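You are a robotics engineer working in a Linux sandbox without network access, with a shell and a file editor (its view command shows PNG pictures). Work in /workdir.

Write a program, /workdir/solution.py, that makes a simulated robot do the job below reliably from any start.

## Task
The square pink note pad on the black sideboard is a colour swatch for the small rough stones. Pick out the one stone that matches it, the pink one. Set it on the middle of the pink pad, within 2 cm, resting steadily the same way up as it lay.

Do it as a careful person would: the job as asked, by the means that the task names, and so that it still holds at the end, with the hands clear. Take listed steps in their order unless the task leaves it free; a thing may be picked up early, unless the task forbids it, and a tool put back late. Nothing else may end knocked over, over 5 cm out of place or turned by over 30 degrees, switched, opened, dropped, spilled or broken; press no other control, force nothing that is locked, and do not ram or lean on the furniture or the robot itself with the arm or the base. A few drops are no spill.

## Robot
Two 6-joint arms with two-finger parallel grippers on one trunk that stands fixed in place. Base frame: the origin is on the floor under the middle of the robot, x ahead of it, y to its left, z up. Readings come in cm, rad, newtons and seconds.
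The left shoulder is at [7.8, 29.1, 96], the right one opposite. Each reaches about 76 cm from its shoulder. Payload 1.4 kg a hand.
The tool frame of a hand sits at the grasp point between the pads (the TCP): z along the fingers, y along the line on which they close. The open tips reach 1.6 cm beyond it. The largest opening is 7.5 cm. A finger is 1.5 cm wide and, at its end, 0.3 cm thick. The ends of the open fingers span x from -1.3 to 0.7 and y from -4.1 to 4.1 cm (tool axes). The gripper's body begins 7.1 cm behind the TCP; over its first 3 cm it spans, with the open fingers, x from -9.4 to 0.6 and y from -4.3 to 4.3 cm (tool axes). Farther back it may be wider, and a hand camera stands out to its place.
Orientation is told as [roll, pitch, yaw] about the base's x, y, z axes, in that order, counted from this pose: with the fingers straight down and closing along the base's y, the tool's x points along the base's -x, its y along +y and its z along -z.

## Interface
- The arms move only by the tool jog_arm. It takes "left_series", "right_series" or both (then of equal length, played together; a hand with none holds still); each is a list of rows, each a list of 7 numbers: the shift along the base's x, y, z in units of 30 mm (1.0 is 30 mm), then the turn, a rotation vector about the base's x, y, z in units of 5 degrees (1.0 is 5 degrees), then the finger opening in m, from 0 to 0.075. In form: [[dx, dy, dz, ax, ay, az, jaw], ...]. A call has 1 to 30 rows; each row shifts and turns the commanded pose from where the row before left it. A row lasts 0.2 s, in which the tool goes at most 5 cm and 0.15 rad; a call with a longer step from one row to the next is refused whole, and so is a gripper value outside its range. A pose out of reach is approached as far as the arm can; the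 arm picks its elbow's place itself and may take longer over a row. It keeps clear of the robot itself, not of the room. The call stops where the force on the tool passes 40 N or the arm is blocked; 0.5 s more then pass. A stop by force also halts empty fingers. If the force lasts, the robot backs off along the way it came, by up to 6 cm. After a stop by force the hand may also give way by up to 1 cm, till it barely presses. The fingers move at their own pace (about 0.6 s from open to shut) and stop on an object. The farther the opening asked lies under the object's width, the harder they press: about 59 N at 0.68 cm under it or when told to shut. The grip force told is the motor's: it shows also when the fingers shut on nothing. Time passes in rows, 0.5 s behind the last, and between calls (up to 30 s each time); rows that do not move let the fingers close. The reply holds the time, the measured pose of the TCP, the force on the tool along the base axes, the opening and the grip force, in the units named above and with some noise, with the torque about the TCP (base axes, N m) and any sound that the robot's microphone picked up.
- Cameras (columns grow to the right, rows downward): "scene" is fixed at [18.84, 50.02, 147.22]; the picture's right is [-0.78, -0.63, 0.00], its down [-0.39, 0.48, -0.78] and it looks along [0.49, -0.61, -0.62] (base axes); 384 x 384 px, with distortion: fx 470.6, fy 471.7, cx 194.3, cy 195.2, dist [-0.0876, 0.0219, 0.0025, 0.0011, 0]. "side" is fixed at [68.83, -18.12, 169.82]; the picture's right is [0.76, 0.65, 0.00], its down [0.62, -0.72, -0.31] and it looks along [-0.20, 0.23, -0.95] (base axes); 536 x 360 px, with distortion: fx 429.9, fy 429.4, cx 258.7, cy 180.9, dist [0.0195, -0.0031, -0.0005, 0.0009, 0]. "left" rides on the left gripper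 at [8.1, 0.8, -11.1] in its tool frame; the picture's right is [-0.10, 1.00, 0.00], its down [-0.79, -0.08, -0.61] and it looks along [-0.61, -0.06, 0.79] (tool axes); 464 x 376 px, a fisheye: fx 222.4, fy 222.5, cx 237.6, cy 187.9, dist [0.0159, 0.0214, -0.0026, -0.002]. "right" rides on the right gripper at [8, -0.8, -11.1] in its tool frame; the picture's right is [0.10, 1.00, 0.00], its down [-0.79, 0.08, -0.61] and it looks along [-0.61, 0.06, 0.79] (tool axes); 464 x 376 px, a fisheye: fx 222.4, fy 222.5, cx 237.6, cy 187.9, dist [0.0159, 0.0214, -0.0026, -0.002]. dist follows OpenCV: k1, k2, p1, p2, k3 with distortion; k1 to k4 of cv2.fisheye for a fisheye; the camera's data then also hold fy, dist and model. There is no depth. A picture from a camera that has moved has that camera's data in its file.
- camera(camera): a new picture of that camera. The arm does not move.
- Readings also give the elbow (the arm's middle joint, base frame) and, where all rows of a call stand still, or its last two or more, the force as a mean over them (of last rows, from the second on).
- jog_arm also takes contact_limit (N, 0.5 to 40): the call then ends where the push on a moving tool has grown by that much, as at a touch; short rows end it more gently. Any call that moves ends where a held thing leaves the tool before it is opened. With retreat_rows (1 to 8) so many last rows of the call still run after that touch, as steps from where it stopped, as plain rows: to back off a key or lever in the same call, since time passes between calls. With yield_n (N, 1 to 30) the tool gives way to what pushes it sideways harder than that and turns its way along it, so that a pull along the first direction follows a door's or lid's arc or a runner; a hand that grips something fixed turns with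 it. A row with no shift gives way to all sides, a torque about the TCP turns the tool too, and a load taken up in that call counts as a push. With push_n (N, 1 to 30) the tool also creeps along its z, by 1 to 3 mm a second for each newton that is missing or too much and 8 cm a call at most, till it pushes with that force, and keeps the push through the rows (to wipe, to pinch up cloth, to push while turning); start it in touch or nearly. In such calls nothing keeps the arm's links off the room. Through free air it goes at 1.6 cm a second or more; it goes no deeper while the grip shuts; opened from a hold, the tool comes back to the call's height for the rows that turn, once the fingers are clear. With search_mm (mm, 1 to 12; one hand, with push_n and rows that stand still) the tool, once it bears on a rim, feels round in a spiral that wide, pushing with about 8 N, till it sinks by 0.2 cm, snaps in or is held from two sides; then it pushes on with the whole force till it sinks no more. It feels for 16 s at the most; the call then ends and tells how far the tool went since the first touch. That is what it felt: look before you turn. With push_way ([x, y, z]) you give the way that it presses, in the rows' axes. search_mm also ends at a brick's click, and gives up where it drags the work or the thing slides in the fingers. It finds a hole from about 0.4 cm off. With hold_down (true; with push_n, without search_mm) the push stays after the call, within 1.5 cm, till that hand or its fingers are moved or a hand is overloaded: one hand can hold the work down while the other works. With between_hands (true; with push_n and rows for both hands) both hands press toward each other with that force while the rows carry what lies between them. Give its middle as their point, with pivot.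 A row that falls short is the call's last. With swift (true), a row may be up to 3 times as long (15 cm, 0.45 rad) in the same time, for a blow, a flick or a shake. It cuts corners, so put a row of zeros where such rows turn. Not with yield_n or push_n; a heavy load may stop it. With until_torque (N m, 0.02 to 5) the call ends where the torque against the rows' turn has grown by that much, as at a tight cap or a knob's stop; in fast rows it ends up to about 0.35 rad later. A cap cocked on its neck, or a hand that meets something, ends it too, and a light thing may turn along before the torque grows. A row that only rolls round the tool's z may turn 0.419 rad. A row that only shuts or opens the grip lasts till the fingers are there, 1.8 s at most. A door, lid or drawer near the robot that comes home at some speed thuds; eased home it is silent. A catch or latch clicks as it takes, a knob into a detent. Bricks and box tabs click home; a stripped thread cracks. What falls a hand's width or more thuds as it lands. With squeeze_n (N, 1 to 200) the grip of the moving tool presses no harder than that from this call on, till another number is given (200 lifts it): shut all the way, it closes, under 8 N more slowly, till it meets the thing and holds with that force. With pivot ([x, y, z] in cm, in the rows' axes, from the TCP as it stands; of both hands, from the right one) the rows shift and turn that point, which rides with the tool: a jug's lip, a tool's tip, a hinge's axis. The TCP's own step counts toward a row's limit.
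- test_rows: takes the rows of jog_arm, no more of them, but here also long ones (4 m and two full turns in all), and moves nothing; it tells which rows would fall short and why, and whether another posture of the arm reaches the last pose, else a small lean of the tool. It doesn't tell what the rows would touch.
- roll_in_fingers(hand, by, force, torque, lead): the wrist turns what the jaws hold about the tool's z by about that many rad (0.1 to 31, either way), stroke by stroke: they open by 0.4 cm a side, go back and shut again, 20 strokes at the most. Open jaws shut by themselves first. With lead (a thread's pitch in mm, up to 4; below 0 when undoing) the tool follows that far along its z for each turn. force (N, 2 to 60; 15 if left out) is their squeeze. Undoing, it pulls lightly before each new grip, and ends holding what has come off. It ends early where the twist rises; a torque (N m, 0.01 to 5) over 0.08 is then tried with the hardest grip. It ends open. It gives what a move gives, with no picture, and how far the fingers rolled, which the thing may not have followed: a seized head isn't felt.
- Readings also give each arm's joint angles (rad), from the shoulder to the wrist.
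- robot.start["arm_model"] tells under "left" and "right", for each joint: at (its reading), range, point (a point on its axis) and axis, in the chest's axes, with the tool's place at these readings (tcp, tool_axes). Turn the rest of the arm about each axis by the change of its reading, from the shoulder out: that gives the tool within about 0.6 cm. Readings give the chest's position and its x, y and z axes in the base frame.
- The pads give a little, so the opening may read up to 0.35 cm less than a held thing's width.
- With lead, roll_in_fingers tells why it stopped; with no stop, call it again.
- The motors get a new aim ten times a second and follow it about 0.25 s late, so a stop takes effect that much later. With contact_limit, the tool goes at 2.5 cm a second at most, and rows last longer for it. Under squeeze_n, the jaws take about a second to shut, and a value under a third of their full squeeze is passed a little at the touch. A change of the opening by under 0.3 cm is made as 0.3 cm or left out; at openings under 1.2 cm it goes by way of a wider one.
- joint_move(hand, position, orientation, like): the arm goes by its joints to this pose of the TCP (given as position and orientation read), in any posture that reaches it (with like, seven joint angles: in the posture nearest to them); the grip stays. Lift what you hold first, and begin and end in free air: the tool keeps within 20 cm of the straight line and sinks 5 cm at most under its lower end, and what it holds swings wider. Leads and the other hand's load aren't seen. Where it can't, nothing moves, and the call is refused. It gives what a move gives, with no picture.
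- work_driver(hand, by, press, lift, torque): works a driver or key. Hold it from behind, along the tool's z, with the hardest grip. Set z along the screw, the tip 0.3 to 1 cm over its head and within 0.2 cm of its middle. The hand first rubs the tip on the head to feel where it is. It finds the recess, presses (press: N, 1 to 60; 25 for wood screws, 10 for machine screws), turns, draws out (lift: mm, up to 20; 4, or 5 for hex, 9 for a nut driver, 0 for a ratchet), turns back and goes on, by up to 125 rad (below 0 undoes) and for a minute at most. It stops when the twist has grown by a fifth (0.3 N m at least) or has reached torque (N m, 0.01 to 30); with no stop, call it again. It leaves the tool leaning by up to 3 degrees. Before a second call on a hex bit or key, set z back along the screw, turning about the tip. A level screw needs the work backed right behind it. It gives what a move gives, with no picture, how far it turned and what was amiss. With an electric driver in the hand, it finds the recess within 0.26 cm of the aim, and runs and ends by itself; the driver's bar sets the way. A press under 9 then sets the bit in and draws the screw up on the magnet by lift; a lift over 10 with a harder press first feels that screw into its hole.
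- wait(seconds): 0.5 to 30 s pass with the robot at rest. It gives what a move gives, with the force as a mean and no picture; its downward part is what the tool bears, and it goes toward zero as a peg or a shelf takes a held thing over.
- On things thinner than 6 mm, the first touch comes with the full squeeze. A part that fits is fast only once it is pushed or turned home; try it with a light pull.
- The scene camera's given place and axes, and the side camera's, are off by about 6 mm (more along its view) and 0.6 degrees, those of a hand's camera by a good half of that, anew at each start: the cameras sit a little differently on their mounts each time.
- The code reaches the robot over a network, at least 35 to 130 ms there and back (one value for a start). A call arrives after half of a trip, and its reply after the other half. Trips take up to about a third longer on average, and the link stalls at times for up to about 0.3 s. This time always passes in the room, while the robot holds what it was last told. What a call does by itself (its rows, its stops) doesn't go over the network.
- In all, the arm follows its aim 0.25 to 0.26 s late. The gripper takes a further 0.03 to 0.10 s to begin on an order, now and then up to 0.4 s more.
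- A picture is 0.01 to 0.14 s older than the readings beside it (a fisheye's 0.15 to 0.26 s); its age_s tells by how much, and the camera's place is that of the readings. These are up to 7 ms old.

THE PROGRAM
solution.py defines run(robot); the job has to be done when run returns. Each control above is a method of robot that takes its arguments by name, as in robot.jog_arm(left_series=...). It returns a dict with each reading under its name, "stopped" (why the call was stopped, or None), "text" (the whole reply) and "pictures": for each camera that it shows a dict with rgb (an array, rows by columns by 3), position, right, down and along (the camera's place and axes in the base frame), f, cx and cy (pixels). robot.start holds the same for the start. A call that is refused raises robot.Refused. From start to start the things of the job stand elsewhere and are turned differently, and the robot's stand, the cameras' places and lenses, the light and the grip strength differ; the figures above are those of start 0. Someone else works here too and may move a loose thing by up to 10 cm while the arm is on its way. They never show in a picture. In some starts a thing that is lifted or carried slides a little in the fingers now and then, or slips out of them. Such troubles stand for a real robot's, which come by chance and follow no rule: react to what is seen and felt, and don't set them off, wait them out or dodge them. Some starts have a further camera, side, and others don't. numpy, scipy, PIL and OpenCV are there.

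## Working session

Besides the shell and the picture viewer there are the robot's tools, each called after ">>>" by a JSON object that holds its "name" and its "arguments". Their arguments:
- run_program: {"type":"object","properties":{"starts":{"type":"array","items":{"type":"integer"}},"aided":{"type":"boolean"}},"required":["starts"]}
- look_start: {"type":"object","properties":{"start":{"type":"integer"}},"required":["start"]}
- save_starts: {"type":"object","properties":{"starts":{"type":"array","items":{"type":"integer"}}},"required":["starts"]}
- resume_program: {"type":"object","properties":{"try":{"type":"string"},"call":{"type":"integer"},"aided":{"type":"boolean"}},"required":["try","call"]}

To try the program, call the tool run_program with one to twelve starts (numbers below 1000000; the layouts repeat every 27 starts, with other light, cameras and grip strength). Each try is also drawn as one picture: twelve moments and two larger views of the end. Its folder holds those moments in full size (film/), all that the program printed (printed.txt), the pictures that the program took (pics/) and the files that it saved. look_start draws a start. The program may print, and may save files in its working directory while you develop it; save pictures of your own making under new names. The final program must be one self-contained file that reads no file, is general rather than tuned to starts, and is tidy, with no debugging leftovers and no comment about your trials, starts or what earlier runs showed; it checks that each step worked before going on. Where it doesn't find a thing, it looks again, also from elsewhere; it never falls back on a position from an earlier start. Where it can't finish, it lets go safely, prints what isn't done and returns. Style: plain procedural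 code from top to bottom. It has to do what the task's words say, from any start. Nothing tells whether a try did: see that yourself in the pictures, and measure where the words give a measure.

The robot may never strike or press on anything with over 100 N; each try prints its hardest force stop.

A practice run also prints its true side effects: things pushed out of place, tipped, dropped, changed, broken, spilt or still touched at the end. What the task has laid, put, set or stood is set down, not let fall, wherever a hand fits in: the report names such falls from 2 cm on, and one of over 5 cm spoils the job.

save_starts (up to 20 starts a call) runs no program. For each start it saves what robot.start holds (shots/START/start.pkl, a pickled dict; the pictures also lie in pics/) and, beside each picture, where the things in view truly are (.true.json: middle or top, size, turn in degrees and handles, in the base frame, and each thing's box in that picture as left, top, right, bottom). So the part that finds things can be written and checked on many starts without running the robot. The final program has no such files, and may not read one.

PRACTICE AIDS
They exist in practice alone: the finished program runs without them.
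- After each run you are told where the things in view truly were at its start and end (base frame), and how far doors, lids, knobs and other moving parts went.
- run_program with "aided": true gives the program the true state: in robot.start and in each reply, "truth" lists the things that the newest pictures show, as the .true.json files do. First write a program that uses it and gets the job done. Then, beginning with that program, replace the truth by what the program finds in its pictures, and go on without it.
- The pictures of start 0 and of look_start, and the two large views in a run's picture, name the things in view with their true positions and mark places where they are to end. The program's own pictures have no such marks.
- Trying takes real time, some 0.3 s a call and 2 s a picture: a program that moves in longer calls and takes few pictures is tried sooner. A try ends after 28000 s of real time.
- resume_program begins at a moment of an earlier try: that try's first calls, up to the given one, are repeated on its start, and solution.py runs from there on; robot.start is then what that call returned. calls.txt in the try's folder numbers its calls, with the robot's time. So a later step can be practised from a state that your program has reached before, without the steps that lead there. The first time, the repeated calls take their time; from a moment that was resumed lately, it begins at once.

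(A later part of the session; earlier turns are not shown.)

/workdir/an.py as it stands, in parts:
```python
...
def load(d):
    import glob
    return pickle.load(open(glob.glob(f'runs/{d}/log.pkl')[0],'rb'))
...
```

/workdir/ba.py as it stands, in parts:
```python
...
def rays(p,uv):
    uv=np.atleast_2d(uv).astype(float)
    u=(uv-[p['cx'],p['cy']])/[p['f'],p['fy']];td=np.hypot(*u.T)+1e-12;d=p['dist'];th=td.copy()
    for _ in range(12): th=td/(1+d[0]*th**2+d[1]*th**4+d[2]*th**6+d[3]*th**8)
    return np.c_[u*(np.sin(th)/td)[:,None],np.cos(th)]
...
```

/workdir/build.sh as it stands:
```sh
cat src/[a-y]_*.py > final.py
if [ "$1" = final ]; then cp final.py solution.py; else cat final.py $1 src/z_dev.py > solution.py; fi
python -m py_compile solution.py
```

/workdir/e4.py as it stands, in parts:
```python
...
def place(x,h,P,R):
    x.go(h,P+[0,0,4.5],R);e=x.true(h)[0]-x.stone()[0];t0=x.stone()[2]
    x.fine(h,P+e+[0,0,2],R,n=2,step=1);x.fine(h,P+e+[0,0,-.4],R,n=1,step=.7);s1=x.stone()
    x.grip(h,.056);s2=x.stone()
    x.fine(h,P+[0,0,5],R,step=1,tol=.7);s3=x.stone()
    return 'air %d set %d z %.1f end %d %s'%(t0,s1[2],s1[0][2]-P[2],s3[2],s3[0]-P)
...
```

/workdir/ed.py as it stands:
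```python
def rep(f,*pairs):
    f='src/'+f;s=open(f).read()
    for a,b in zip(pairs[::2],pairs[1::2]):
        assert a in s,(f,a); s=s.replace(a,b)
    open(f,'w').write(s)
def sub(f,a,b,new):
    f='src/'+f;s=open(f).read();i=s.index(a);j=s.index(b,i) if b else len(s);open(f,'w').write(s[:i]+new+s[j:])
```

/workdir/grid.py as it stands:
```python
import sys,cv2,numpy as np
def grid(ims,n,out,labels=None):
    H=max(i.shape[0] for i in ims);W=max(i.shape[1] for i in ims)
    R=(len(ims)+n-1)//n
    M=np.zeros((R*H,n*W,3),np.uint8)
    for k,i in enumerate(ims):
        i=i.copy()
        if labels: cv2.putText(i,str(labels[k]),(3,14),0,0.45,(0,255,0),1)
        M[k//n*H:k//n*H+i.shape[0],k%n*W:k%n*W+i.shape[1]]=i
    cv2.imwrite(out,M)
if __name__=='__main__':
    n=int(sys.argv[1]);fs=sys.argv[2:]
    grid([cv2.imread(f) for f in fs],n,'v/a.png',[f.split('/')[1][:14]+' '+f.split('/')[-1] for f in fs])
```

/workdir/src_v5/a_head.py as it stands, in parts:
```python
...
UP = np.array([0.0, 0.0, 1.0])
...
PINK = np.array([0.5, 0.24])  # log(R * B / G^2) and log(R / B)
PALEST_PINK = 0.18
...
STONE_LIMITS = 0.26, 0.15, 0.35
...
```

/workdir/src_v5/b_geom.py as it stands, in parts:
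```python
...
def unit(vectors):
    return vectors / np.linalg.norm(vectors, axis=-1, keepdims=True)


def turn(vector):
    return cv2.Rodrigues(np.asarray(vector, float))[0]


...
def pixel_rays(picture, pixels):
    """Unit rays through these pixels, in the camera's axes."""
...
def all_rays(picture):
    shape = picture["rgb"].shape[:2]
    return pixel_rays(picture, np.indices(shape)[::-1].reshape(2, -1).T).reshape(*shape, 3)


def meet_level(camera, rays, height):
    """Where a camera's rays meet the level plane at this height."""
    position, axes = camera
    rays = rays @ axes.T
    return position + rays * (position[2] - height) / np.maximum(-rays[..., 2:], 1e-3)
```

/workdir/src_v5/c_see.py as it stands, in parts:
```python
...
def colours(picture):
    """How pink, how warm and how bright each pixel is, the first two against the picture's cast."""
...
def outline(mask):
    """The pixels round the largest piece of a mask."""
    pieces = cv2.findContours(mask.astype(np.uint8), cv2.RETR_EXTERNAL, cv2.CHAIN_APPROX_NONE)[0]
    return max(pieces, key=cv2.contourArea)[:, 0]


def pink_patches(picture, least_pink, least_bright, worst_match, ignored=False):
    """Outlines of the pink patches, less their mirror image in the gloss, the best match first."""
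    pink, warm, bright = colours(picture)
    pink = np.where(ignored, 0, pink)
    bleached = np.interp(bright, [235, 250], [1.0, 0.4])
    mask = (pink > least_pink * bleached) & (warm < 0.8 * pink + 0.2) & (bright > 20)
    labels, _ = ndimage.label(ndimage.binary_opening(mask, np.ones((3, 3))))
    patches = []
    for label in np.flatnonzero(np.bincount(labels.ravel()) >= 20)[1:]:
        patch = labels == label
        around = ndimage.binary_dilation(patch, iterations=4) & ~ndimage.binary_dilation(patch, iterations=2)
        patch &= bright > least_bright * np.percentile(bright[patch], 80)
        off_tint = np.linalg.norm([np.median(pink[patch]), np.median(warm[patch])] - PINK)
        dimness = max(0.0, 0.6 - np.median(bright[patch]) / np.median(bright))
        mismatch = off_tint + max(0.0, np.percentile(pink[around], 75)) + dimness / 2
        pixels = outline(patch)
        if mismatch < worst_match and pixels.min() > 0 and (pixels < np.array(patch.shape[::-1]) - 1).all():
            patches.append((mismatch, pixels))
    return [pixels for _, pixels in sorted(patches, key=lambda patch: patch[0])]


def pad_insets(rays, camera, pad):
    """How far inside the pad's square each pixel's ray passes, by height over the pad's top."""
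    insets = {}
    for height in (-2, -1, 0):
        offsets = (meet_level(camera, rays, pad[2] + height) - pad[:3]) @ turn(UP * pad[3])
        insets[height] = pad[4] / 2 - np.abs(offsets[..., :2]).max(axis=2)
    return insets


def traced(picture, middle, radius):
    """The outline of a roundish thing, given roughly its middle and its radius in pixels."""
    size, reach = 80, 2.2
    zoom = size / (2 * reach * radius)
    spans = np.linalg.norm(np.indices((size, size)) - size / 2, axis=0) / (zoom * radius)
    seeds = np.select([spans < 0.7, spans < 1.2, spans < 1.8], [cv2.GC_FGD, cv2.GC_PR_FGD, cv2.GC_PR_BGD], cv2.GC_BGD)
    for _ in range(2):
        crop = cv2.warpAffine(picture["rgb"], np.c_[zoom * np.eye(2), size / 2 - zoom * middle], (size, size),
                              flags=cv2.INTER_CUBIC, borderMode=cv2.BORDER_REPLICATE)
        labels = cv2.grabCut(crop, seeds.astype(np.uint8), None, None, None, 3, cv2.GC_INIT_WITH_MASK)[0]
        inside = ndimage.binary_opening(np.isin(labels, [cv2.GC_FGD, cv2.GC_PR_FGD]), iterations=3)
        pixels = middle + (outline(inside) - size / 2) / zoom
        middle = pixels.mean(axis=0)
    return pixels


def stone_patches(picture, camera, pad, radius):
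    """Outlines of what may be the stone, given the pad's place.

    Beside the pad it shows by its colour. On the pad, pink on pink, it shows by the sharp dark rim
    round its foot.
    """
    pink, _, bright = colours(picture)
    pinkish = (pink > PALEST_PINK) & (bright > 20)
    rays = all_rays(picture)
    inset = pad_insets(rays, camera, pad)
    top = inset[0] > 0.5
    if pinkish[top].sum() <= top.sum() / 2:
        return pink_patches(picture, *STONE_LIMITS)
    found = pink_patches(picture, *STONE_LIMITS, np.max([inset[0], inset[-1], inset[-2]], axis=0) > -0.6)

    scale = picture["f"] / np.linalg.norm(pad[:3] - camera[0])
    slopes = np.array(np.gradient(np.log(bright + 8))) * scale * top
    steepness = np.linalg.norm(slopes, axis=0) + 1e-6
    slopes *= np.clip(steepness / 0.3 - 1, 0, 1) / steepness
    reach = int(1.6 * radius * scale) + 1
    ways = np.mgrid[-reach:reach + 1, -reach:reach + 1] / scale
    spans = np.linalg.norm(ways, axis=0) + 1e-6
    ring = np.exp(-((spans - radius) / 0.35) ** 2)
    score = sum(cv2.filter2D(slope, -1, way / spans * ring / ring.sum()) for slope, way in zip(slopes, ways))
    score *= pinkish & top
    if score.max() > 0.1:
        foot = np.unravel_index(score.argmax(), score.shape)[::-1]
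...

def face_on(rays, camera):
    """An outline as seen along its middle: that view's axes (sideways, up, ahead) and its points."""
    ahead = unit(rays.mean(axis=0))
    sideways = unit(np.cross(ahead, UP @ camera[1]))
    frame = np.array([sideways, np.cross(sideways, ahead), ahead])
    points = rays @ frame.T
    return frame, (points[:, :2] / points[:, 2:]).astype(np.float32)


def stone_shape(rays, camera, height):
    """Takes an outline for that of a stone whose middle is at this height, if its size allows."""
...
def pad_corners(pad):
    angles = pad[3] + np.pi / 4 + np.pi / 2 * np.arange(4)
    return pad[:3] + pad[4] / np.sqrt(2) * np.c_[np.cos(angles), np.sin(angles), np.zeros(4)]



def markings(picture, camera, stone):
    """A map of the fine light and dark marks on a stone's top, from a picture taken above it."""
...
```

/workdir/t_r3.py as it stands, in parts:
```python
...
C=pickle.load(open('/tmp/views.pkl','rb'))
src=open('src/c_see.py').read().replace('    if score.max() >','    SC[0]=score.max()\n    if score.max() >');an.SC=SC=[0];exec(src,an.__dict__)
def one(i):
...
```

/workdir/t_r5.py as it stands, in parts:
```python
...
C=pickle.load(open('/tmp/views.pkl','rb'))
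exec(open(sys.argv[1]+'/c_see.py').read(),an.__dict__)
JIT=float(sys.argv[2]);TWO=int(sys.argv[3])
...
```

```bash
cd /workdir && export OMP_NUM_THREADS=1 OPENBLAS_NUM_THREADS=1; python - <<'EOF'
from ed import *
sub('c_see.py','def pad_insets','def traced','''def pad_insets(rays, camera, pad, pinkish, reach):
    """How far inside the pad's top each pixel's ray passes, and inside the pad with its mirror image.

    Both maps are shifted, by so many pixels at most, to where the picture shows the pad.
    """
    offsets = [(meet_level(camera, rays, pad[2] - depth) - pad[:3]) @ turn(UP * pad[3]) for depth in (0, 1, 2)]
    insets = pad[4] / 2 - np.abs(np.array(offsets)[..., :2]).max(axis=3)
    top, whole = insets[0], insets.max(axis=0)
    template = np.float32(top > 0) - ((-1.5 < whole) & (whole < 0))
    if not template.any():
        return top, whole
    match = cv2.matchTemplate(np.pad(np.float32(pinkish) - 0.5, reach), template, cv2.TM_CCORR)
    shift = np.subtract(np.unravel_index(match.argmax(), match.shape), reach)
    return [ndimage.shift(inset, shift, order=0, mode="nearest") for inset in (top, whole)]


''')
rep('c_see.py','''    inset = pad_insets(rays, camera, pad)
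    top = inset[0] > 0.5
''','''    scale = picture["f"] / np.linalg.norm(pad[:3] - camera[0])
    inset, whole = pad_insets(rays, camera, pad, pinkish, int(2.5 * scale))
    top = inset > 0.5
''','np.max([inset[0], inset[-1], inset[-2]], axis=0) > -0.6)','whole > -0.6)','''
    scale = picture["f"] / np.linalg.norm(pad[:3] - camera[0])
    slopes''','''
    slopes''','''np.zeros(4)]



def markings''','''np.zeros(4)]


def markings''')
EOF
sh build.sh; python t_r5.py src 0.8 1; python t_r5.py src 0 1 v
```

```text
on 742 none 4 wrong 8 err 50/90 [0.31 0.79]
rim 129 none 7 wrong 0 err 50/90 [0.50 1.18]
beside 58 none 5 wrong 2 err 50/90 [1.50 2.62]
far 312 none 55 wrong 0 err 50/90 [0.63 1.16]
on 742 none 2 wrong 8 err 50/90 [0.31 0.79]
rim 129 none 6 wrong 0 err 50/90 [0.49 1.19]
beside 58 none 4 wrong 2 err 50/90 [1.61 2.71]
far 312 none 55 wrong 0 err 50/90 [0.63 1.16]
21 022_start39 52 do_job/survey/measure gl 0 off 0.4 [5.26 1.47]
23 022_start39 56 do_job/survey/measure/search gl 0 off 0.4 [7.52 0.89]
24 022_start39 58 do_job/survey/measure gl 0 off 0.4 [6.23 1.02]
25 022_start39 60 do_job/survey/measure/search gl 0 off 0.4 [2.98 1.80]
26 022_start39 62 do_job/survey/measure/search gl 0 off 0.4 [9.31 0.67]
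27 022_start39 64 do_job/survey/measure/search gl 0 off 0.4 [nan nan]
28 022_start39 66 do_job/survey/measure/search gl 0 off 0.4 [ 5.07 -0.84]
29 022_start39 68 do_job/survey/measure gl 0 off 0.4 [5.69 0.23]
170 023_start39 209 do_job/survey/measure gl 0 off 3.9 [nan nan]
431 025_start11 207 transfer/transfer/pick/measure gl 0 off 5.2 [nan nan]
433 025_start11 211 transfer/transfer/pick/measure gl 0 off 5.2 [nan nan]
435 025_start11 215 transfer/transfer/pick/measure gl 0 off 5.2 [nan nan]
460 025_start45 103 transfer/transfer/pick/measure gl 0 off 2.7 [nan nan]
463 025_start45 109 transfer/transfer/pick/measure gl 0 off 2.7 [nan nan]
466 025_start45 115 transfer/transfer/pick/measure gl 0 off 2.7 [nan nan]
469 025_start45 121 transfer/transfer/pick/measure gl 0 off 2.7 [nan nan]
472 025_start45 127 transfer/transfer/pick/measure gl 0 off 2.7 [nan nan]
497 025_start46 105 transfer/transfer/pick/measure gl 0 off 1.6 [6.53 3.18]
798 026_start45 197 transfer/transfer/pick/measure gl 0 off 6.5 [ 1.77 -2.92]
799 026_start45 199 transfer/transfer/pick/measure gl 0 off 6.5 [ 1.71 -3.19]
802 026_start45 205 transfer/transfer/pick/measure gl 0 off 6.5 [nan nan]
870 026_start47 273 transfer/transfer/pick/measure gl 0 off 2.2 [nan nan]
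```

```bash
cd /workdir && export OMP_NUM_THREADS=1 OPENBLAS_NUM_THREADS=1; cat > t_r6.py <<'EOF'
from an import *
from grid import grid
C=pickle.load(open('/tmp/views.pkl','rb'));R=np.load('/tmp/r5.npy');off=np.array([np.linalg.norm(c['off'][:2]) for c in C])
idx=[int(a) for a in sys.argv[1:]] or list(np.flatnonzero((off>=4.5)&(off<9)))[::2]
ims=[];lab=[]
for i in idx:
    c=C[i];p=c['p'];im=(255*(p['rgb']/255.)**.7).astype(np.uint8);rays=all_rays(p);X=c['pad'][:3]+c['off']-[0,0,.6]
    y,x=np.unravel_index((rays@(unit(X-c['cam'][0])@c['cam'][1])).argmax(),rays.shape[:2]);r=int(7*p['f']/np.linalg.norm(X-c['cam'][0]))
    z=100/r;M=np.c_[z*np.eye(2),100-z*np.array([x,y])];cr=cv2.warpAffine(im,M,(200,200),flags=cv2.INTER_CUBIC)
    pink,_,br=colours(p);ins,whole=pad_insets(rays,c['cam'],c['pad'],(pink>PALEST_PINK)&(br>20),int(2.5*p['f']/np.linalg.norm(c['pad'][:3]-c['cam'][0])))
    if (ins>0).any(): cv2.polylines(cr,[np.int32(outline(ins>0)*z+M[:,2])],True,(255,255,0))
    k=0
    for px in stone_patches(p,c['cam'],c['pad'],1.45):
        if stone_shape(pixel_rays(p,px),c['cam'],X[2]): cv2.polylines(cr,[np.int32(px*z+M[:,2])],True,(0,255,0) if k==0 else (0,120,255));k+=1
    ims.append(cr[...,::-1].copy());lab.append('%d %.1f %.1f'%(i,*R[i]))
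grid(ims,8,'v/a.png',lab)
EOF
python t_r6.py
```

```text
(no output)
```

View /workdir/v/a.png

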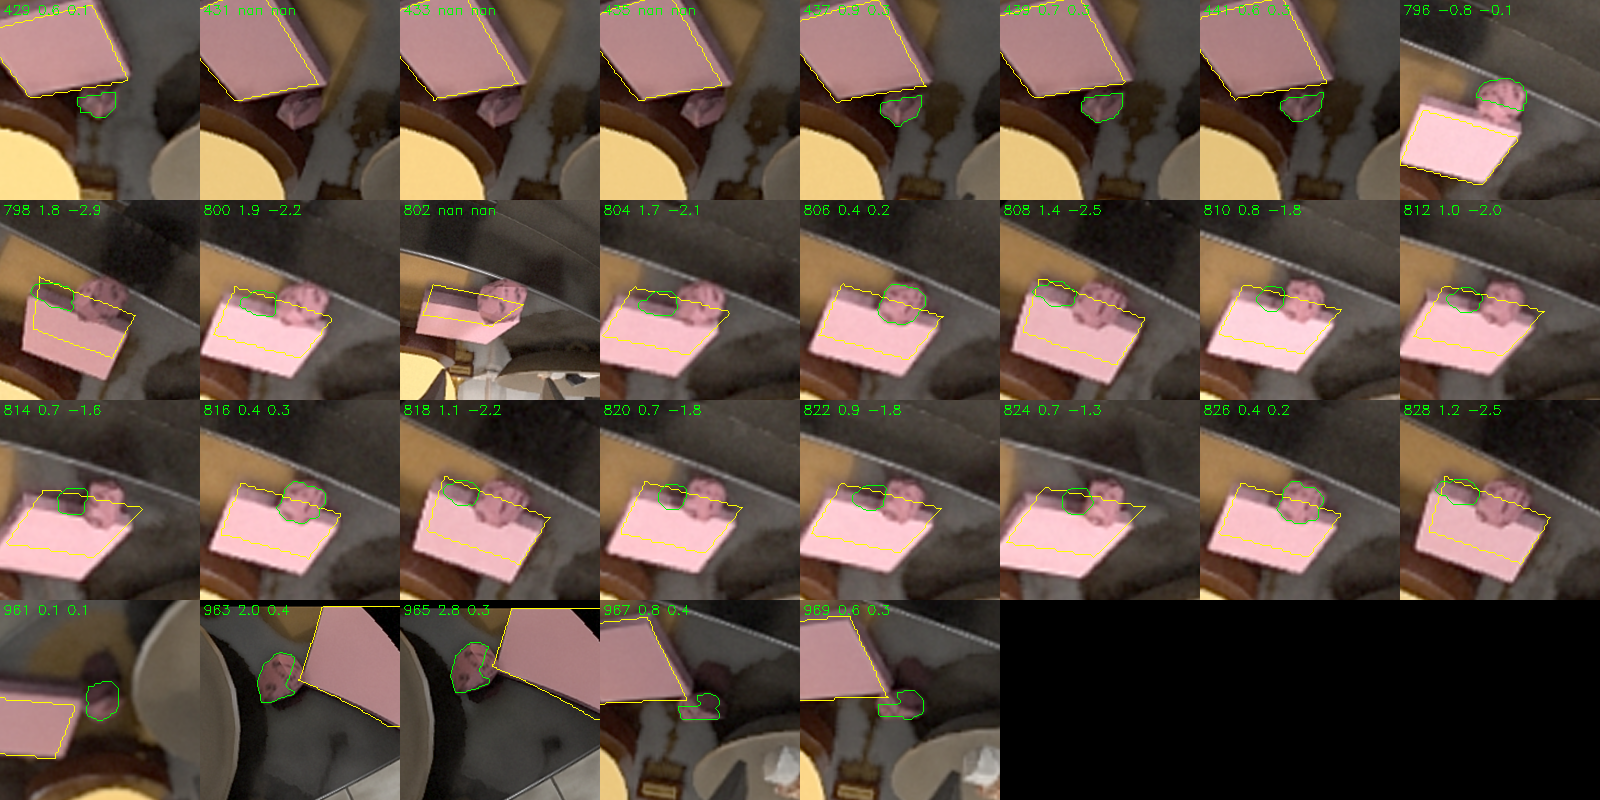

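```bash
cd /workdir && export OMP_NUM_THREADS=1 OPENBLAS_NUM_THREADS=1; cat > t_r7.py <<'EOF'
from an import *
C=pickle.load(open('/tmp/views.pkl','rb'));np.set_printoptions(precision=2)
V=[]
for i,c in enumerate(C):
    p=c['p'];rays=all_rays(p);o=(meet_level(c['cam'],rays,c['pad'][2])-c['pad'][:3])@turn(UP*c['pad'][3]);top=c['pad'][4]/2-np.abs(o[...,:2]).max(2)>1
    if top.sum()<100: continue
    pink,warm,br=colours(p);V.append((i,c['gl'],np.median(pink[top]),np.median(warm[top]),np.median(br[top]),c['d']))
    if i in(798,800,802,808,818): print(V[-1],np.percentile(pink[top],[10,30,70,90]))
A=np.array([v[:5] for v in V]);print(np.percentile(A[:,2],[0,1,2,5,10,25,50,90]))
import collections;print(collections.Counter(v[5] for v in V if v[2]<.2))
EOF
python t_r7.py
```

```text
(798, False, np.float32(0.41650438), np.float32(0.21641874), np.float32(201.71274), '026_start45') [0.40 0.41 0.42 0.43]
(800, True, np.float32(0.3267002), np.float32(0.08654833), np.float32(254.58789), '026_start45') [0.31 0.32 0.33 0.34]
(802, False, np.float32(0.4022007), np.float32(0.20110106), np.float32(222.93446), '026_start45') [0.38 0.40 0.41 0.42]
(808, True, np.float32(0.3884344), np.float32(0.16814303), np.float32(229.9938), '026_start45') [0.38 0.38 0.39 0.40]
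(818, True, np.float32(0.38945198), np.float32(0.17168665), np.float32(236.8418), '026_start45') [0.38 0.39 0.39 0.40]
[-0.04  0.05  0.21  0.34  0.39  0.43  0.45  0.47]
Counter({'022_start39': 5, '025_start48': 2, '027_start53': 2, '027_start58': 2, '022_start11': 1, '022_start44': 1, '023_start37': 1, '024_start37': 1, '025_start11': 1, '025_start51': 1, '025_start52': 1, '026_start11': 1, '026_start52': 1, '027_start11': 1, '027_start57': 1})
```

```bash
cd /workdir && export OMP_NUM_THREADS=1 OPENBLAS_NUM_THREADS=1; python - <<'EOF'
from ed import *
rep('c_see.py','def pad_insets(rays, camera, pad, pinkish, reach):','def pad_insets(rays, camera, pad, shine, reach):',
'to where the picture shows the pad.','to where the picture shines pinkest.',
'cv2.matchTemplate(np.pad(np.float32(pinkish) - 0.5, reach), template, cv2.TM_CCORR)','cv2.matchTemplate(np.pad(shine, reach, "edge"), template, cv2.TM_CCORR)',
'pad_insets(rays, camera, pad, pinkish, int','pad_insets(rays, camera, pad, pinkish * bright, int')
s=open('t_r6.py').read().replace("(pink>PALEST_PINK)&(br>20)","((pink>PALEST_PINK)&(br>20))*br");open('t_r6.py','w').write(s)
EOF
sh build.sh; python t_r5.py src 0 1 v; python t_r6.py
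```

```text
on 742 none 2 wrong 6 err 50/90 [0.32 0.79]
rim 129 none 6 wrong 0 err 50/90 [0.49 1.16]
beside 58 none 34 wrong 0 err 50/90 [1.10 1.80]
far 312 none 55 wrong 0 err 50/90 [0.63 1.16]
21 022_start39 52 do_job/survey/measure gl 0 off 0.4 [5.19 1.45]
23 022_start39 56 do_job/survey/measure/search gl 0 off 0.4 [7.47 0.95]
24 022_start39 58 do_job/survey/measure gl 0 off 0.4 [6.25 1.02]
26 022_start39 62 do_job/survey/measure/search gl 0 off 0.4 [9.30 0.67]
27 022_start39 64 do_job/survey/measure/search gl 0 off 0.4 [nan nan]
28 022_start39 66 do_job/survey/measure/search gl 0 off 0.4 [ 5.10 -0.83]
29 022_start39 68 do_job/survey/measure gl 0 off 0.4 [5.71 0.24]
170 023_start39 209 do_job/survey/measure gl 0 off 3.9 [nan nan]
431 025_start11 207 transfer/transfer/pick/measure gl 0 off 5.2 [nan nan]
432 025_start11 209 r/transfer/pick/measure/search gl 0 off 5.2 [nan nan]
433 025_start11 211 transfer/transfer/pick/measure gl 0 off 5.2 [nan nan]
435 025_start11 215 transfer/transfer/pick/measure gl 0 off 5.2 [nan nan]
437 025_start11 219 transfer/transfer/pick/measure gl 0 off 5.2 [nan nan]
439 025_start11 223 transfer/transfer/pick/measure gl 0 off 5.2 [nan nan]
440 025_start11 225 r/transfer/pick/measure/search gl 0 off 5.2 [nan nan]
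460 025_start45 103 transfer/transfer/pick/measure gl 0 off 2.7 [nan nan]
463 025_start45 109 transfer/transfer/pick/measure gl 0 off 2.7 [nan nan]
466 025_start45 115 transfer/transfer/pick/measure gl 0 off 2.7 [nan nan]
469 025_start45 121 transfer/transfer/pick/measure gl 0 off 2.7 [nan nan]
472 025_start45 127 transfer/transfer/pick/measure gl 0 off 2.7 [nan nan]
799 026_start45 199 transfer/transfer/pick/measure gl 0 off 6.5 [nan nan]
802 026_start45 205 transfer/transfer/pick/measure gl 0 off 6.5 [nan nan]
805 026_start45 226 do_job/survey/measure gl 1 off 5.6 [nan nan]
806 026_start45 228 do_job/survey/measure/search gl 1 off 5.6 [nan nan]
807 026_start45 230 do_job/survey/measure/search gl 1 off 5.6 [nan nan]
808 026_start45 232 do_job/survey/measure/search gl 1 off 5.6 [nan nan]
809 026_start45 234 do_job/survey/measure/search gl 1 off 5.6 [nan nan]
810 026_start45 238 do_job/survey/measure gl 1 off 5.6 [nan nan]
811 026_start45 240 do_job/survey/measure/search gl 1 off 5.6 [nan nan]
812 026_start45 242 do_job/survey/measure/search gl 1 off 5.6 [nan nan]
813 026_start45 244 do_job/survey/measure/search gl 1 off 5.6 [nan nan]
814 026_start45 246 do_job/survey/measure/search gl 1 off 5.6 [nan nan]
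815 026_start45 250 do_job/survey/measure gl 1 off 5.6 [nan nan]
816 026_start45 252 do_job/survey/measure/search gl 1 off 5.6 [nan nan]
817 026_start45 254 do_job/survey/measure/search gl 1 off 5.6 [nan nan]
818 026_start45 256 do_job/survey/measure/search gl 1 off 5.6 [nan nan]
819 026_start45 258 do_job/survey/measure/search gl 1 off 5.6 [nan nan]
820 026_start45 262 do_job/survey/measure gl 1 off 5.6 [nan nan]
821 026_start45 264 do_job/survey/measure/search gl 1 off 5.6 [nan nan]
822 026_start45 266 do_job/survey/measure/search gl 1 off 5.6 [nan nan]
823 026_start45 268 do_job/survey/measure/search gl 1 off 5.6 [nan nan]
824 026_start45 270 do_job/survey/measure/search gl 1 off 5.6 [nan nan]
825 026_start45 274 do_job/survey/measure gl 1 off 5.6 [nan nan]
826 026_start45 276 do_job/survey/measure/search gl 1 off 5.6 [nan nan]
827 026_start45 278 do_job/survey/measure/search gl 1 off 5.6 [nan nan]
828 026_start45 280 do_job/survey/measure/search gl 1 off 5.6 [nan nan]
829 026_start45 282 do_job/survey/measure/search gl 1 off 5.6 [nan nan]
870 026_start47 273 transfer/transfer/pick/measure gl 0 off 2.2 [nan nan]
```

View /workdir/v/a.png

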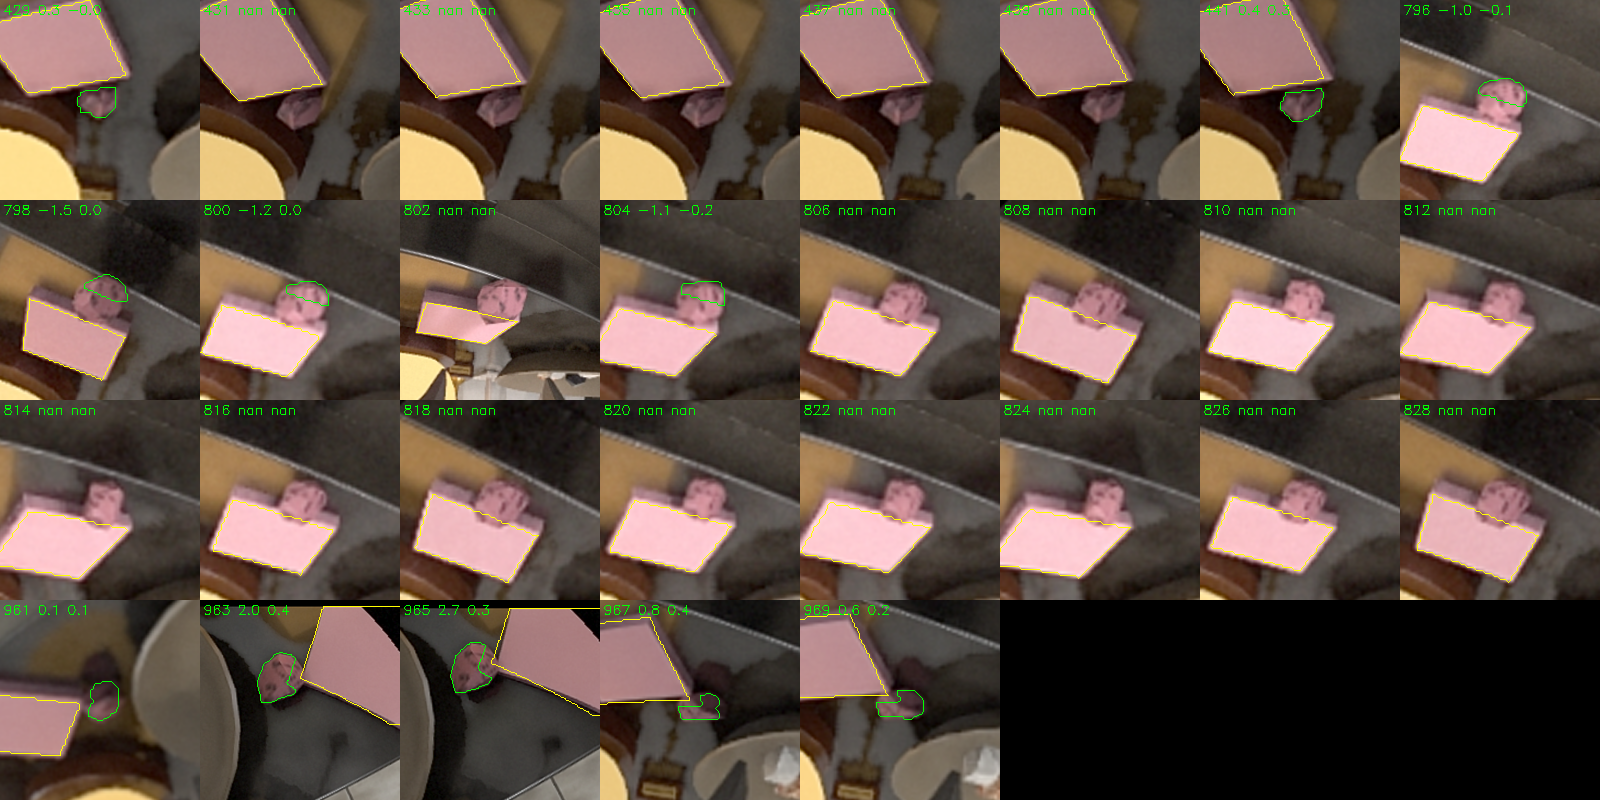

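```bash
cd /workdir && export OMP_NUM_THREADS=1 OPENBLAS_NUM_THREADS=1; python - <<'EOF'
from ed import *
sub('c_see.py','def stone_patches','def face_on','''def peak(score):
    return np.array(np.unravel_index(score.argmax(), score.shape)[::-1])


def completed(picture, pixels, hidden, radius):
    """An outline, traced anew about the disc that fits it best if the hidden region has cut it short."""
    if not ndimage.binary_dilation(hidden, iterations=2)[pixels[:, 1], pixels[:, 0]].any():
        return pixels
    cover = cv2.fillPoly(np.float32(hidden) - 1, [pixels], 1)
    disc = cv2.getStructuringElement(cv2.MORPH_ELLIPSE, (2 * round(radius) + 1,) * 2)
    return traced(picture, peak(cv2.filter2D(cover, -1, np.float32(disc))), radius)


def rim_score(bright, inside, radius, scale):
    """How well each pixel inside a region is the middle of a disc that is sharply darker than its surround."""
    slopes = np.array(np.gradient(np.log(bright + 8))) * scale * inside
    steepness = np.linalg.norm(slopes, axis=0) + 1e-6
    slopes *= np.clip(steepness / 0.3 - 1, 0, 1) / steepness
    reach = int(1.6 * radius * scale) + 1
    ways = np.mgrid[-reach:reach + 1, -reach:reach + 1] / scale
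    spans = np.linalg.norm(ways, axis=0) + 1e-6
    ring = np.exp(-((spans - radius) / 0.35) ** 2)
    return inside * sum(cv2.filter2D(slope, -1, way / spans * ring / ring.sum()) for slope, way in zip(slopes, ways))


def stone_patches(picture, camera, pad, radius):
    """Outlines of what may be the stone, given the pad's place.

    Beside the pad it shows by its colour. On the pad, pink on pink, it shows by the sharp dark rim
    round its foot.
    """
    pink, _, bright = colours(picture)
    pinkish = (pink > PALEST_PINK) & (bright > 20)
    rays = all_rays(picture)
    scale = picture["f"] / np.linalg.norm(pad[:3] - camera[0])
    inset, whole = pad_insets(rays, camera, pad, pinkish * bright, int(2.5 * scale))
    top, hidden = inset > 0.5, whole > -0.3
    if pinkish[top].sum() <= top.sum() / 2:
        return pink_patches(picture, *STONE_LIMITS)
    found = [completed(picture, pixels, hidden, radius * scale) for pixels in pink_patches(picture, *STONE_LIMITS, hidden)]
    score = pinkish * rim_score(bright, top, radius, scale)
    if score.max() > 0.1:
        column, row = foot = peak(score)
        ray, up = rays[row, column], UP @ camera[1]
        middle = foot + 0.35 * radius * scale * (up - ray * (up @ ray))[:2]
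        found.insert(0 if score.max() > 0.2 else len(found), traced(picture, middle, radius * scale))
    return found


''')
rep('c_see.py','''    shift = np.subtract(np.unravel_index(match.argmax(), match.shape), reach)
    return [ndimage.shift(inset, shift, order=0''','''    return [ndimage.shift(inset, peak(match)[::-1] - reach, order=0''')
s=open('src/c_see.py').read();a=s.index('def peak');b=s.index('def completed');pk=s[a:b];s=s[:a]+s[b:];s=s.replace('def pink_patches',pk+'def pink_patches');open('src/c_see.py','w').write(s)
EOF
sh build.sh; python t_r5.py src 0 1 v | grep -v 022_start39; python t_r6.py
```

```text
on 742 none 1 wrong 7 err 50/90 [0.32 0.80]
rim 129 none 4 wrong 3 err 50/90 [0.49 1.12]
beside 58 none 11 wrong 0 err 50/90 [0.56 1.56]
far 312 none 55 wrong 0 err 50/90 [0.63 1.16]
170 023_start39 209 do_job/survey/measure gl 0 off 3.9 [nan nan]
431 025_start11 207 transfer/transfer/pick/measure gl 0 off 5.2 [nan nan]
432 025_start11 209 r/transfer/pick/measure/search gl 0 off 5.2 [nan nan]
433 025_start11 211 transfer/transfer/pick/measure gl 0 off 5.2 [nan nan]
435 025_start11 215 transfer/transfer/pick/measure gl 0 off 5.2 [nan nan]
436 025_start11 217 r/transfer/pick/measure/search gl 0 off 5.2 [nan nan]
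437 025_start11 219 transfer/transfer/pick/measure gl 0 off 5.2 [nan nan]
438 025_start11 221 r/transfer/pick/measure/search gl 0 off 5.2 [nan nan]
439 025_start11 223 transfer/transfer/pick/measure gl 0 off 5.2 [nan nan]
440 025_start11 225 r/transfer/pick/measure/search gl 0 off 5.2 [nan nan]
441 025_start11 227 transfer/transfer/pick/measure gl 0 off 5.2 [nan nan]
442 025_start11 229 r/transfer/pick/measure/search gl 0 off 5.2 [nan nan]
460 025_start45 103 transfer/transfer/pick/measure gl 0 off 2.7 [nan nan]
463 025_start45 109 transfer/transfer/pick/measure gl 0 off 2.7 [nan nan]
466 025_start45 115 transfer/transfer/pick/measure gl 0 off 2.7 [-3.55 -0.24]
469 025_start45 121 transfer/transfer/pick/measure gl 0 off 2.7 [-3.50 -0.19]
472 025_start45 127 transfer/transfer/pick/measure gl 0 off 2.7 [nan nan]
475 025_start45 133 transfer/transfer/pick/measure gl 0 off 2.7 [-3.33 -0.57]
870 026_start47 273 transfer/transfer/pick/measure gl 0 off 2.2 [-3.54  0.54]
```

View /workdir/v/a.png

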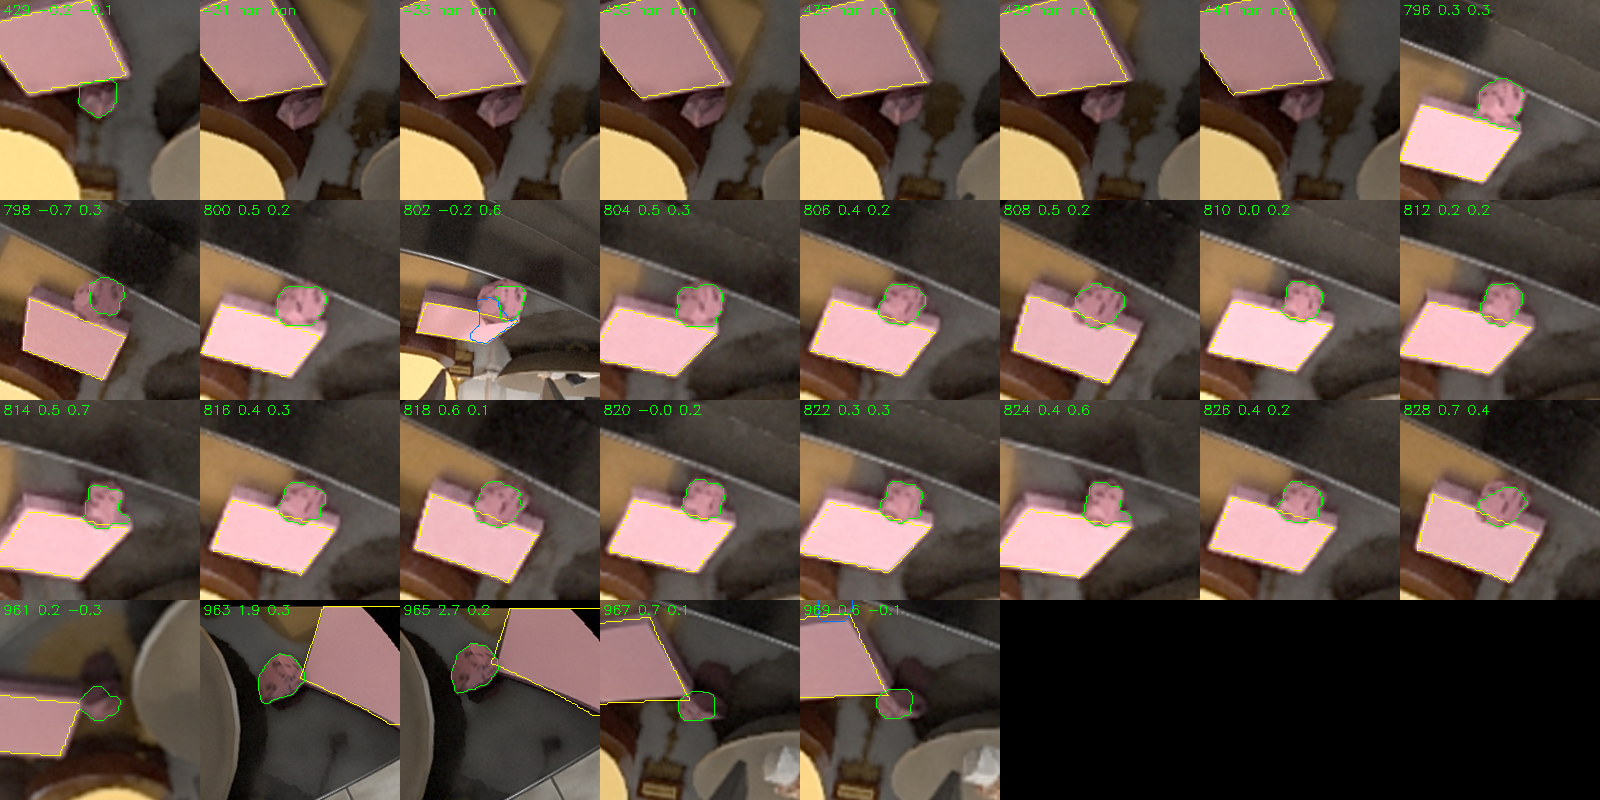

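```bash
cd /workdir && export OMP_NUM_THREADS=1 OPENBLAS_NUM_THREADS=1; python t_r6.py 170 460 463 466 469 472 475 870 21 23 24 26; cat > t_r8.py <<'EOF'
from an import *
import an
C=pickle.load(open('/tmp/views.pkl','rb'));np.set_printoptions(precision=2)
src=open('src/c_see.py').read().replace("        pixels = outline(patch)\n","        pixels = outline(patch)\n        if mismatch<1.2: print('   ',patch.sum(),pixels.mean(0),'tint %.2f (%.2f %.2f) around %.2f dim %.2f'%(off_tint,np.median(pink[patch]),np.median(warm[patch]),np.percentile(pink[around],75),dimness),'br %.0f'%np.median(bright[patch]))\n");exec(src,an.__dict__)
for i in map(int,sys.argv[1:]):
    c=C[i];rays=all_rays(c['p']);X=c['pad'][:3]+c['off']-[0,0,.6];print(i,np.unravel_index((rays@(unit(X-c['cam'][0])@c['cam'][1])).argmax(),rays.shape[:2])[::-1]);an.stone_patches(c['p'],c['cam'],c['pad'],1.45)
EOF
python t_r8.py 431 437 441 466 475 870 806
```

```text
431 (np.int64(103), np.int64(97))
    332 [102.85 101.76] tint 0.03 (0.52 0.26) around 0.50 dim 0.00 br 55
    44 [ 73.09 102.00] tint 0.32 (0.52 0.56) around 0.50 dim 0.00 br 32
    21 [317.00 344.00] tint 0.25 (0.28 0.13) around 0.20 dim 0.00 br 52
    21 [316.00 355.00] tint 0.22 (0.31 0.13) around 0.16 dim 0.00 br 52
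437 (np.int64(155), np.int64(112))
    266 [155.89 114.24] tint 0.01 (0.49 0.24) around 0.48 dim 0.00 br 57
    501 [ 48.07 227.62] tint 0.18 (0.49 0.42) around 0.04 dim 0.00 br 74
    135 [337.68 313.11] tint 0.13 (0.38 0.20) around 0.03 dim 0.00 br 57
441 (np.int64(161), np.int64(112))
    226 [162.32 112.70] tint 0.02 (0.49 0.26) around 0.35 dim 0.00 br 48
    612 [ 57.93 220.54] tint 0.20 (0.50 0.44) around 0.06 dim 0.00 br 66
    93 [336.21 305.28] tint 0.10 (0.40 0.23) around 0.03 dim 0.00 br 52
    39 [342.00 323.00] tint 0.20 (0.31 0.17) around 0.07 dim 0.00 br 47
    27 [341.00 345.00] tint 0.21 (0.31 0.16) around 0.10 dim 0.00 br 51
466 (np.int64(129), np.int64(52))
    143 [147.39   7.07] tint 0.22 (0.30 0.15) around 0.12 dim 0.00 br 51
    40 [  8.50 206.00] tint 0.25 (0.53 0.49) around 0.13 dim 0.00 br 69
    82 [ 12.36 222.69] tint 0.21 (0.47 0.45) around 0.08 dim 0.00 br 83
    138 [268.58 276.58] tint 0.15 (0.36 0.19) around 0.02 dim 0.00 br 81
475 (np.int64(148), np.int64(48))
    102 [161.26  11.78] tint 0.20 (0.31 0.17) around 0.05 dim 0.03 br 46
    523 [ 26.56 192.01] tint 0.24 (0.49 0.48) around 0.05 dim 0.00 br 77
    158 [266.23 268.69] tint 0.15 (0.36 0.21) around 0.04 dim 0.00 br 73
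870 (np.int64(123), np.int64(65))
    87 [141.69  14.91] tint 0.18 (0.32 0.19) around 0.06 dim 0.00 br 49
    21 [45.27 59.33] tint 0.24 (0.30 0.37) around 0.22 dim 0.19 br 28
    91 [95.92 94.15] tint 0.25 (0.44 0.48) around 0.45 dim 0.10 br 34
    134 [263.78 278.00] tint 0.17 (0.34 0.19) around 0.04 dim 0.00 br 64
806 (np.int64(178), np.int64(72))
    74 [181.88  67.94] tint 0.01 (0.50 0.25) around 0.04 dim 0.00 br 109
    41 [90.04 84.92] tint 0.23 (0.39 0.44) around 0.27 dim 0.23 br 22
    34 [ 87.67 100.81] tint 0.22 (0.37 0.42) around 0.37 dim 0.18 br 25
    691 [ 74.64 172.69] tint 0.22 (0.47 0.46) around 0.27 dim 0.00 br 82
    334 [246.69 252.97] tint 0.12 (0.38 0.25) around 0.02 dim 0.00 br 72
```

View /workdir/v/a.png

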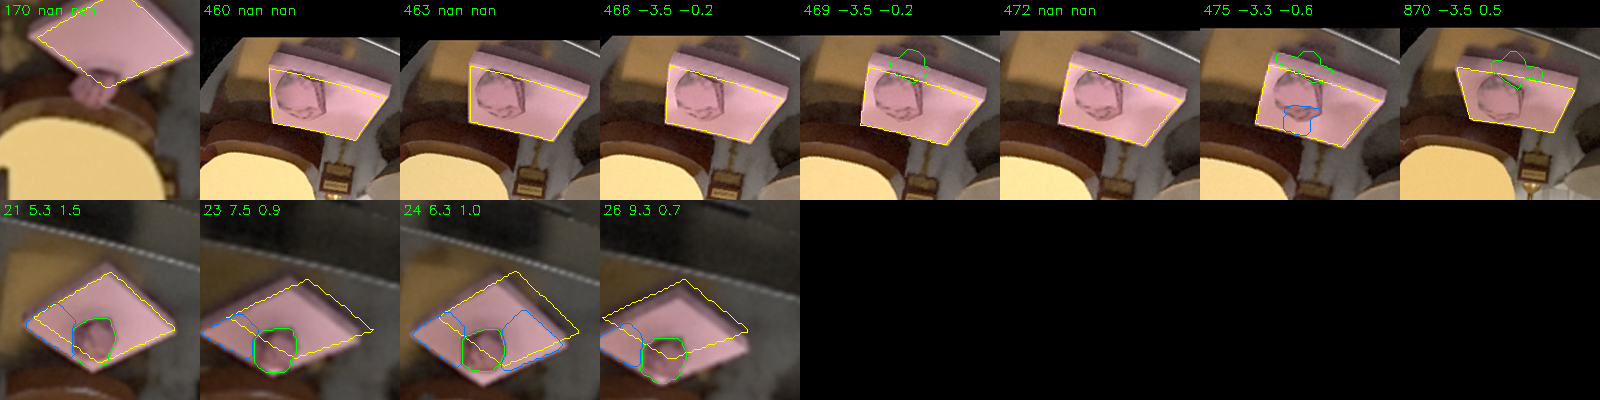

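```bash
cd /workdir && export OMP_NUM_THREADS=1 OPENBLAS_NUM_THREADS=1; cat > t_r9.py <<'EOF'
from an import *
C=pickle.load(open('/tmp/views.pkl','rb'));np.set_printoptions(precision=2);V=[];D=[]
for i,c in enumerate(C):
    if np.linalg.norm(c['off'][:2])<9: continue
    X=c['pad'][:3]+c['off']-[0,0,.6];pink,warm,br=colours(c['p'])
    for px in pink_patches(c['p'],*STONE_LIMITS):
        s=stone_shape(pixel_rays(c['p'],px),c['cam'],X[2])
        if s and np.linalg.norm(s.guess-X)<3:
            m=cv2.fillPoly(np.zeros(pink.shape,np.uint8),[px],1)>0;V.append((np.median(pink[m]),np.median(warm[m])));D.append(c['d']);break
V=np.array(V);t=np.linalg.norm(V-PINK,axis=1);print(len(V),np.percentile(V,[0,2,10,50,90,98,100],axis=0).T,np.percentile(t,[50,75,90,98,100]))
import collections;print(collections.Counter(d for d,x in zip(D,t) if x>.12))
EOF
python t_r9.py
```

```text
257 [[0.43 0.45 0.48 0.50 0.56 0.57 0.58]
 [0.07 0.09 0.12 0.21 0.28 0.30 0.33]] [0.05 0.07 0.13 0.17 0.19]
Counter({'025_start50': 3, '027_start58': 3, '025_start51': 2, '026_start47': 2, '027_start53': 2, '027_start57': 2, '023_start37': 1, '023_start39': 1, '024_start37': 1, '024_start39': 1, '025_start11': 1, '025_start45': 1, '025_start46': 1, '025_start47': 1, '026_start11': 1, '026_start45': 1, '026_start50': 1, '026_start51': 1, '027_start11': 1, '027_start45': 1, '027_start55': 1, '027_start56': 1, '027_start59': 1})
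```

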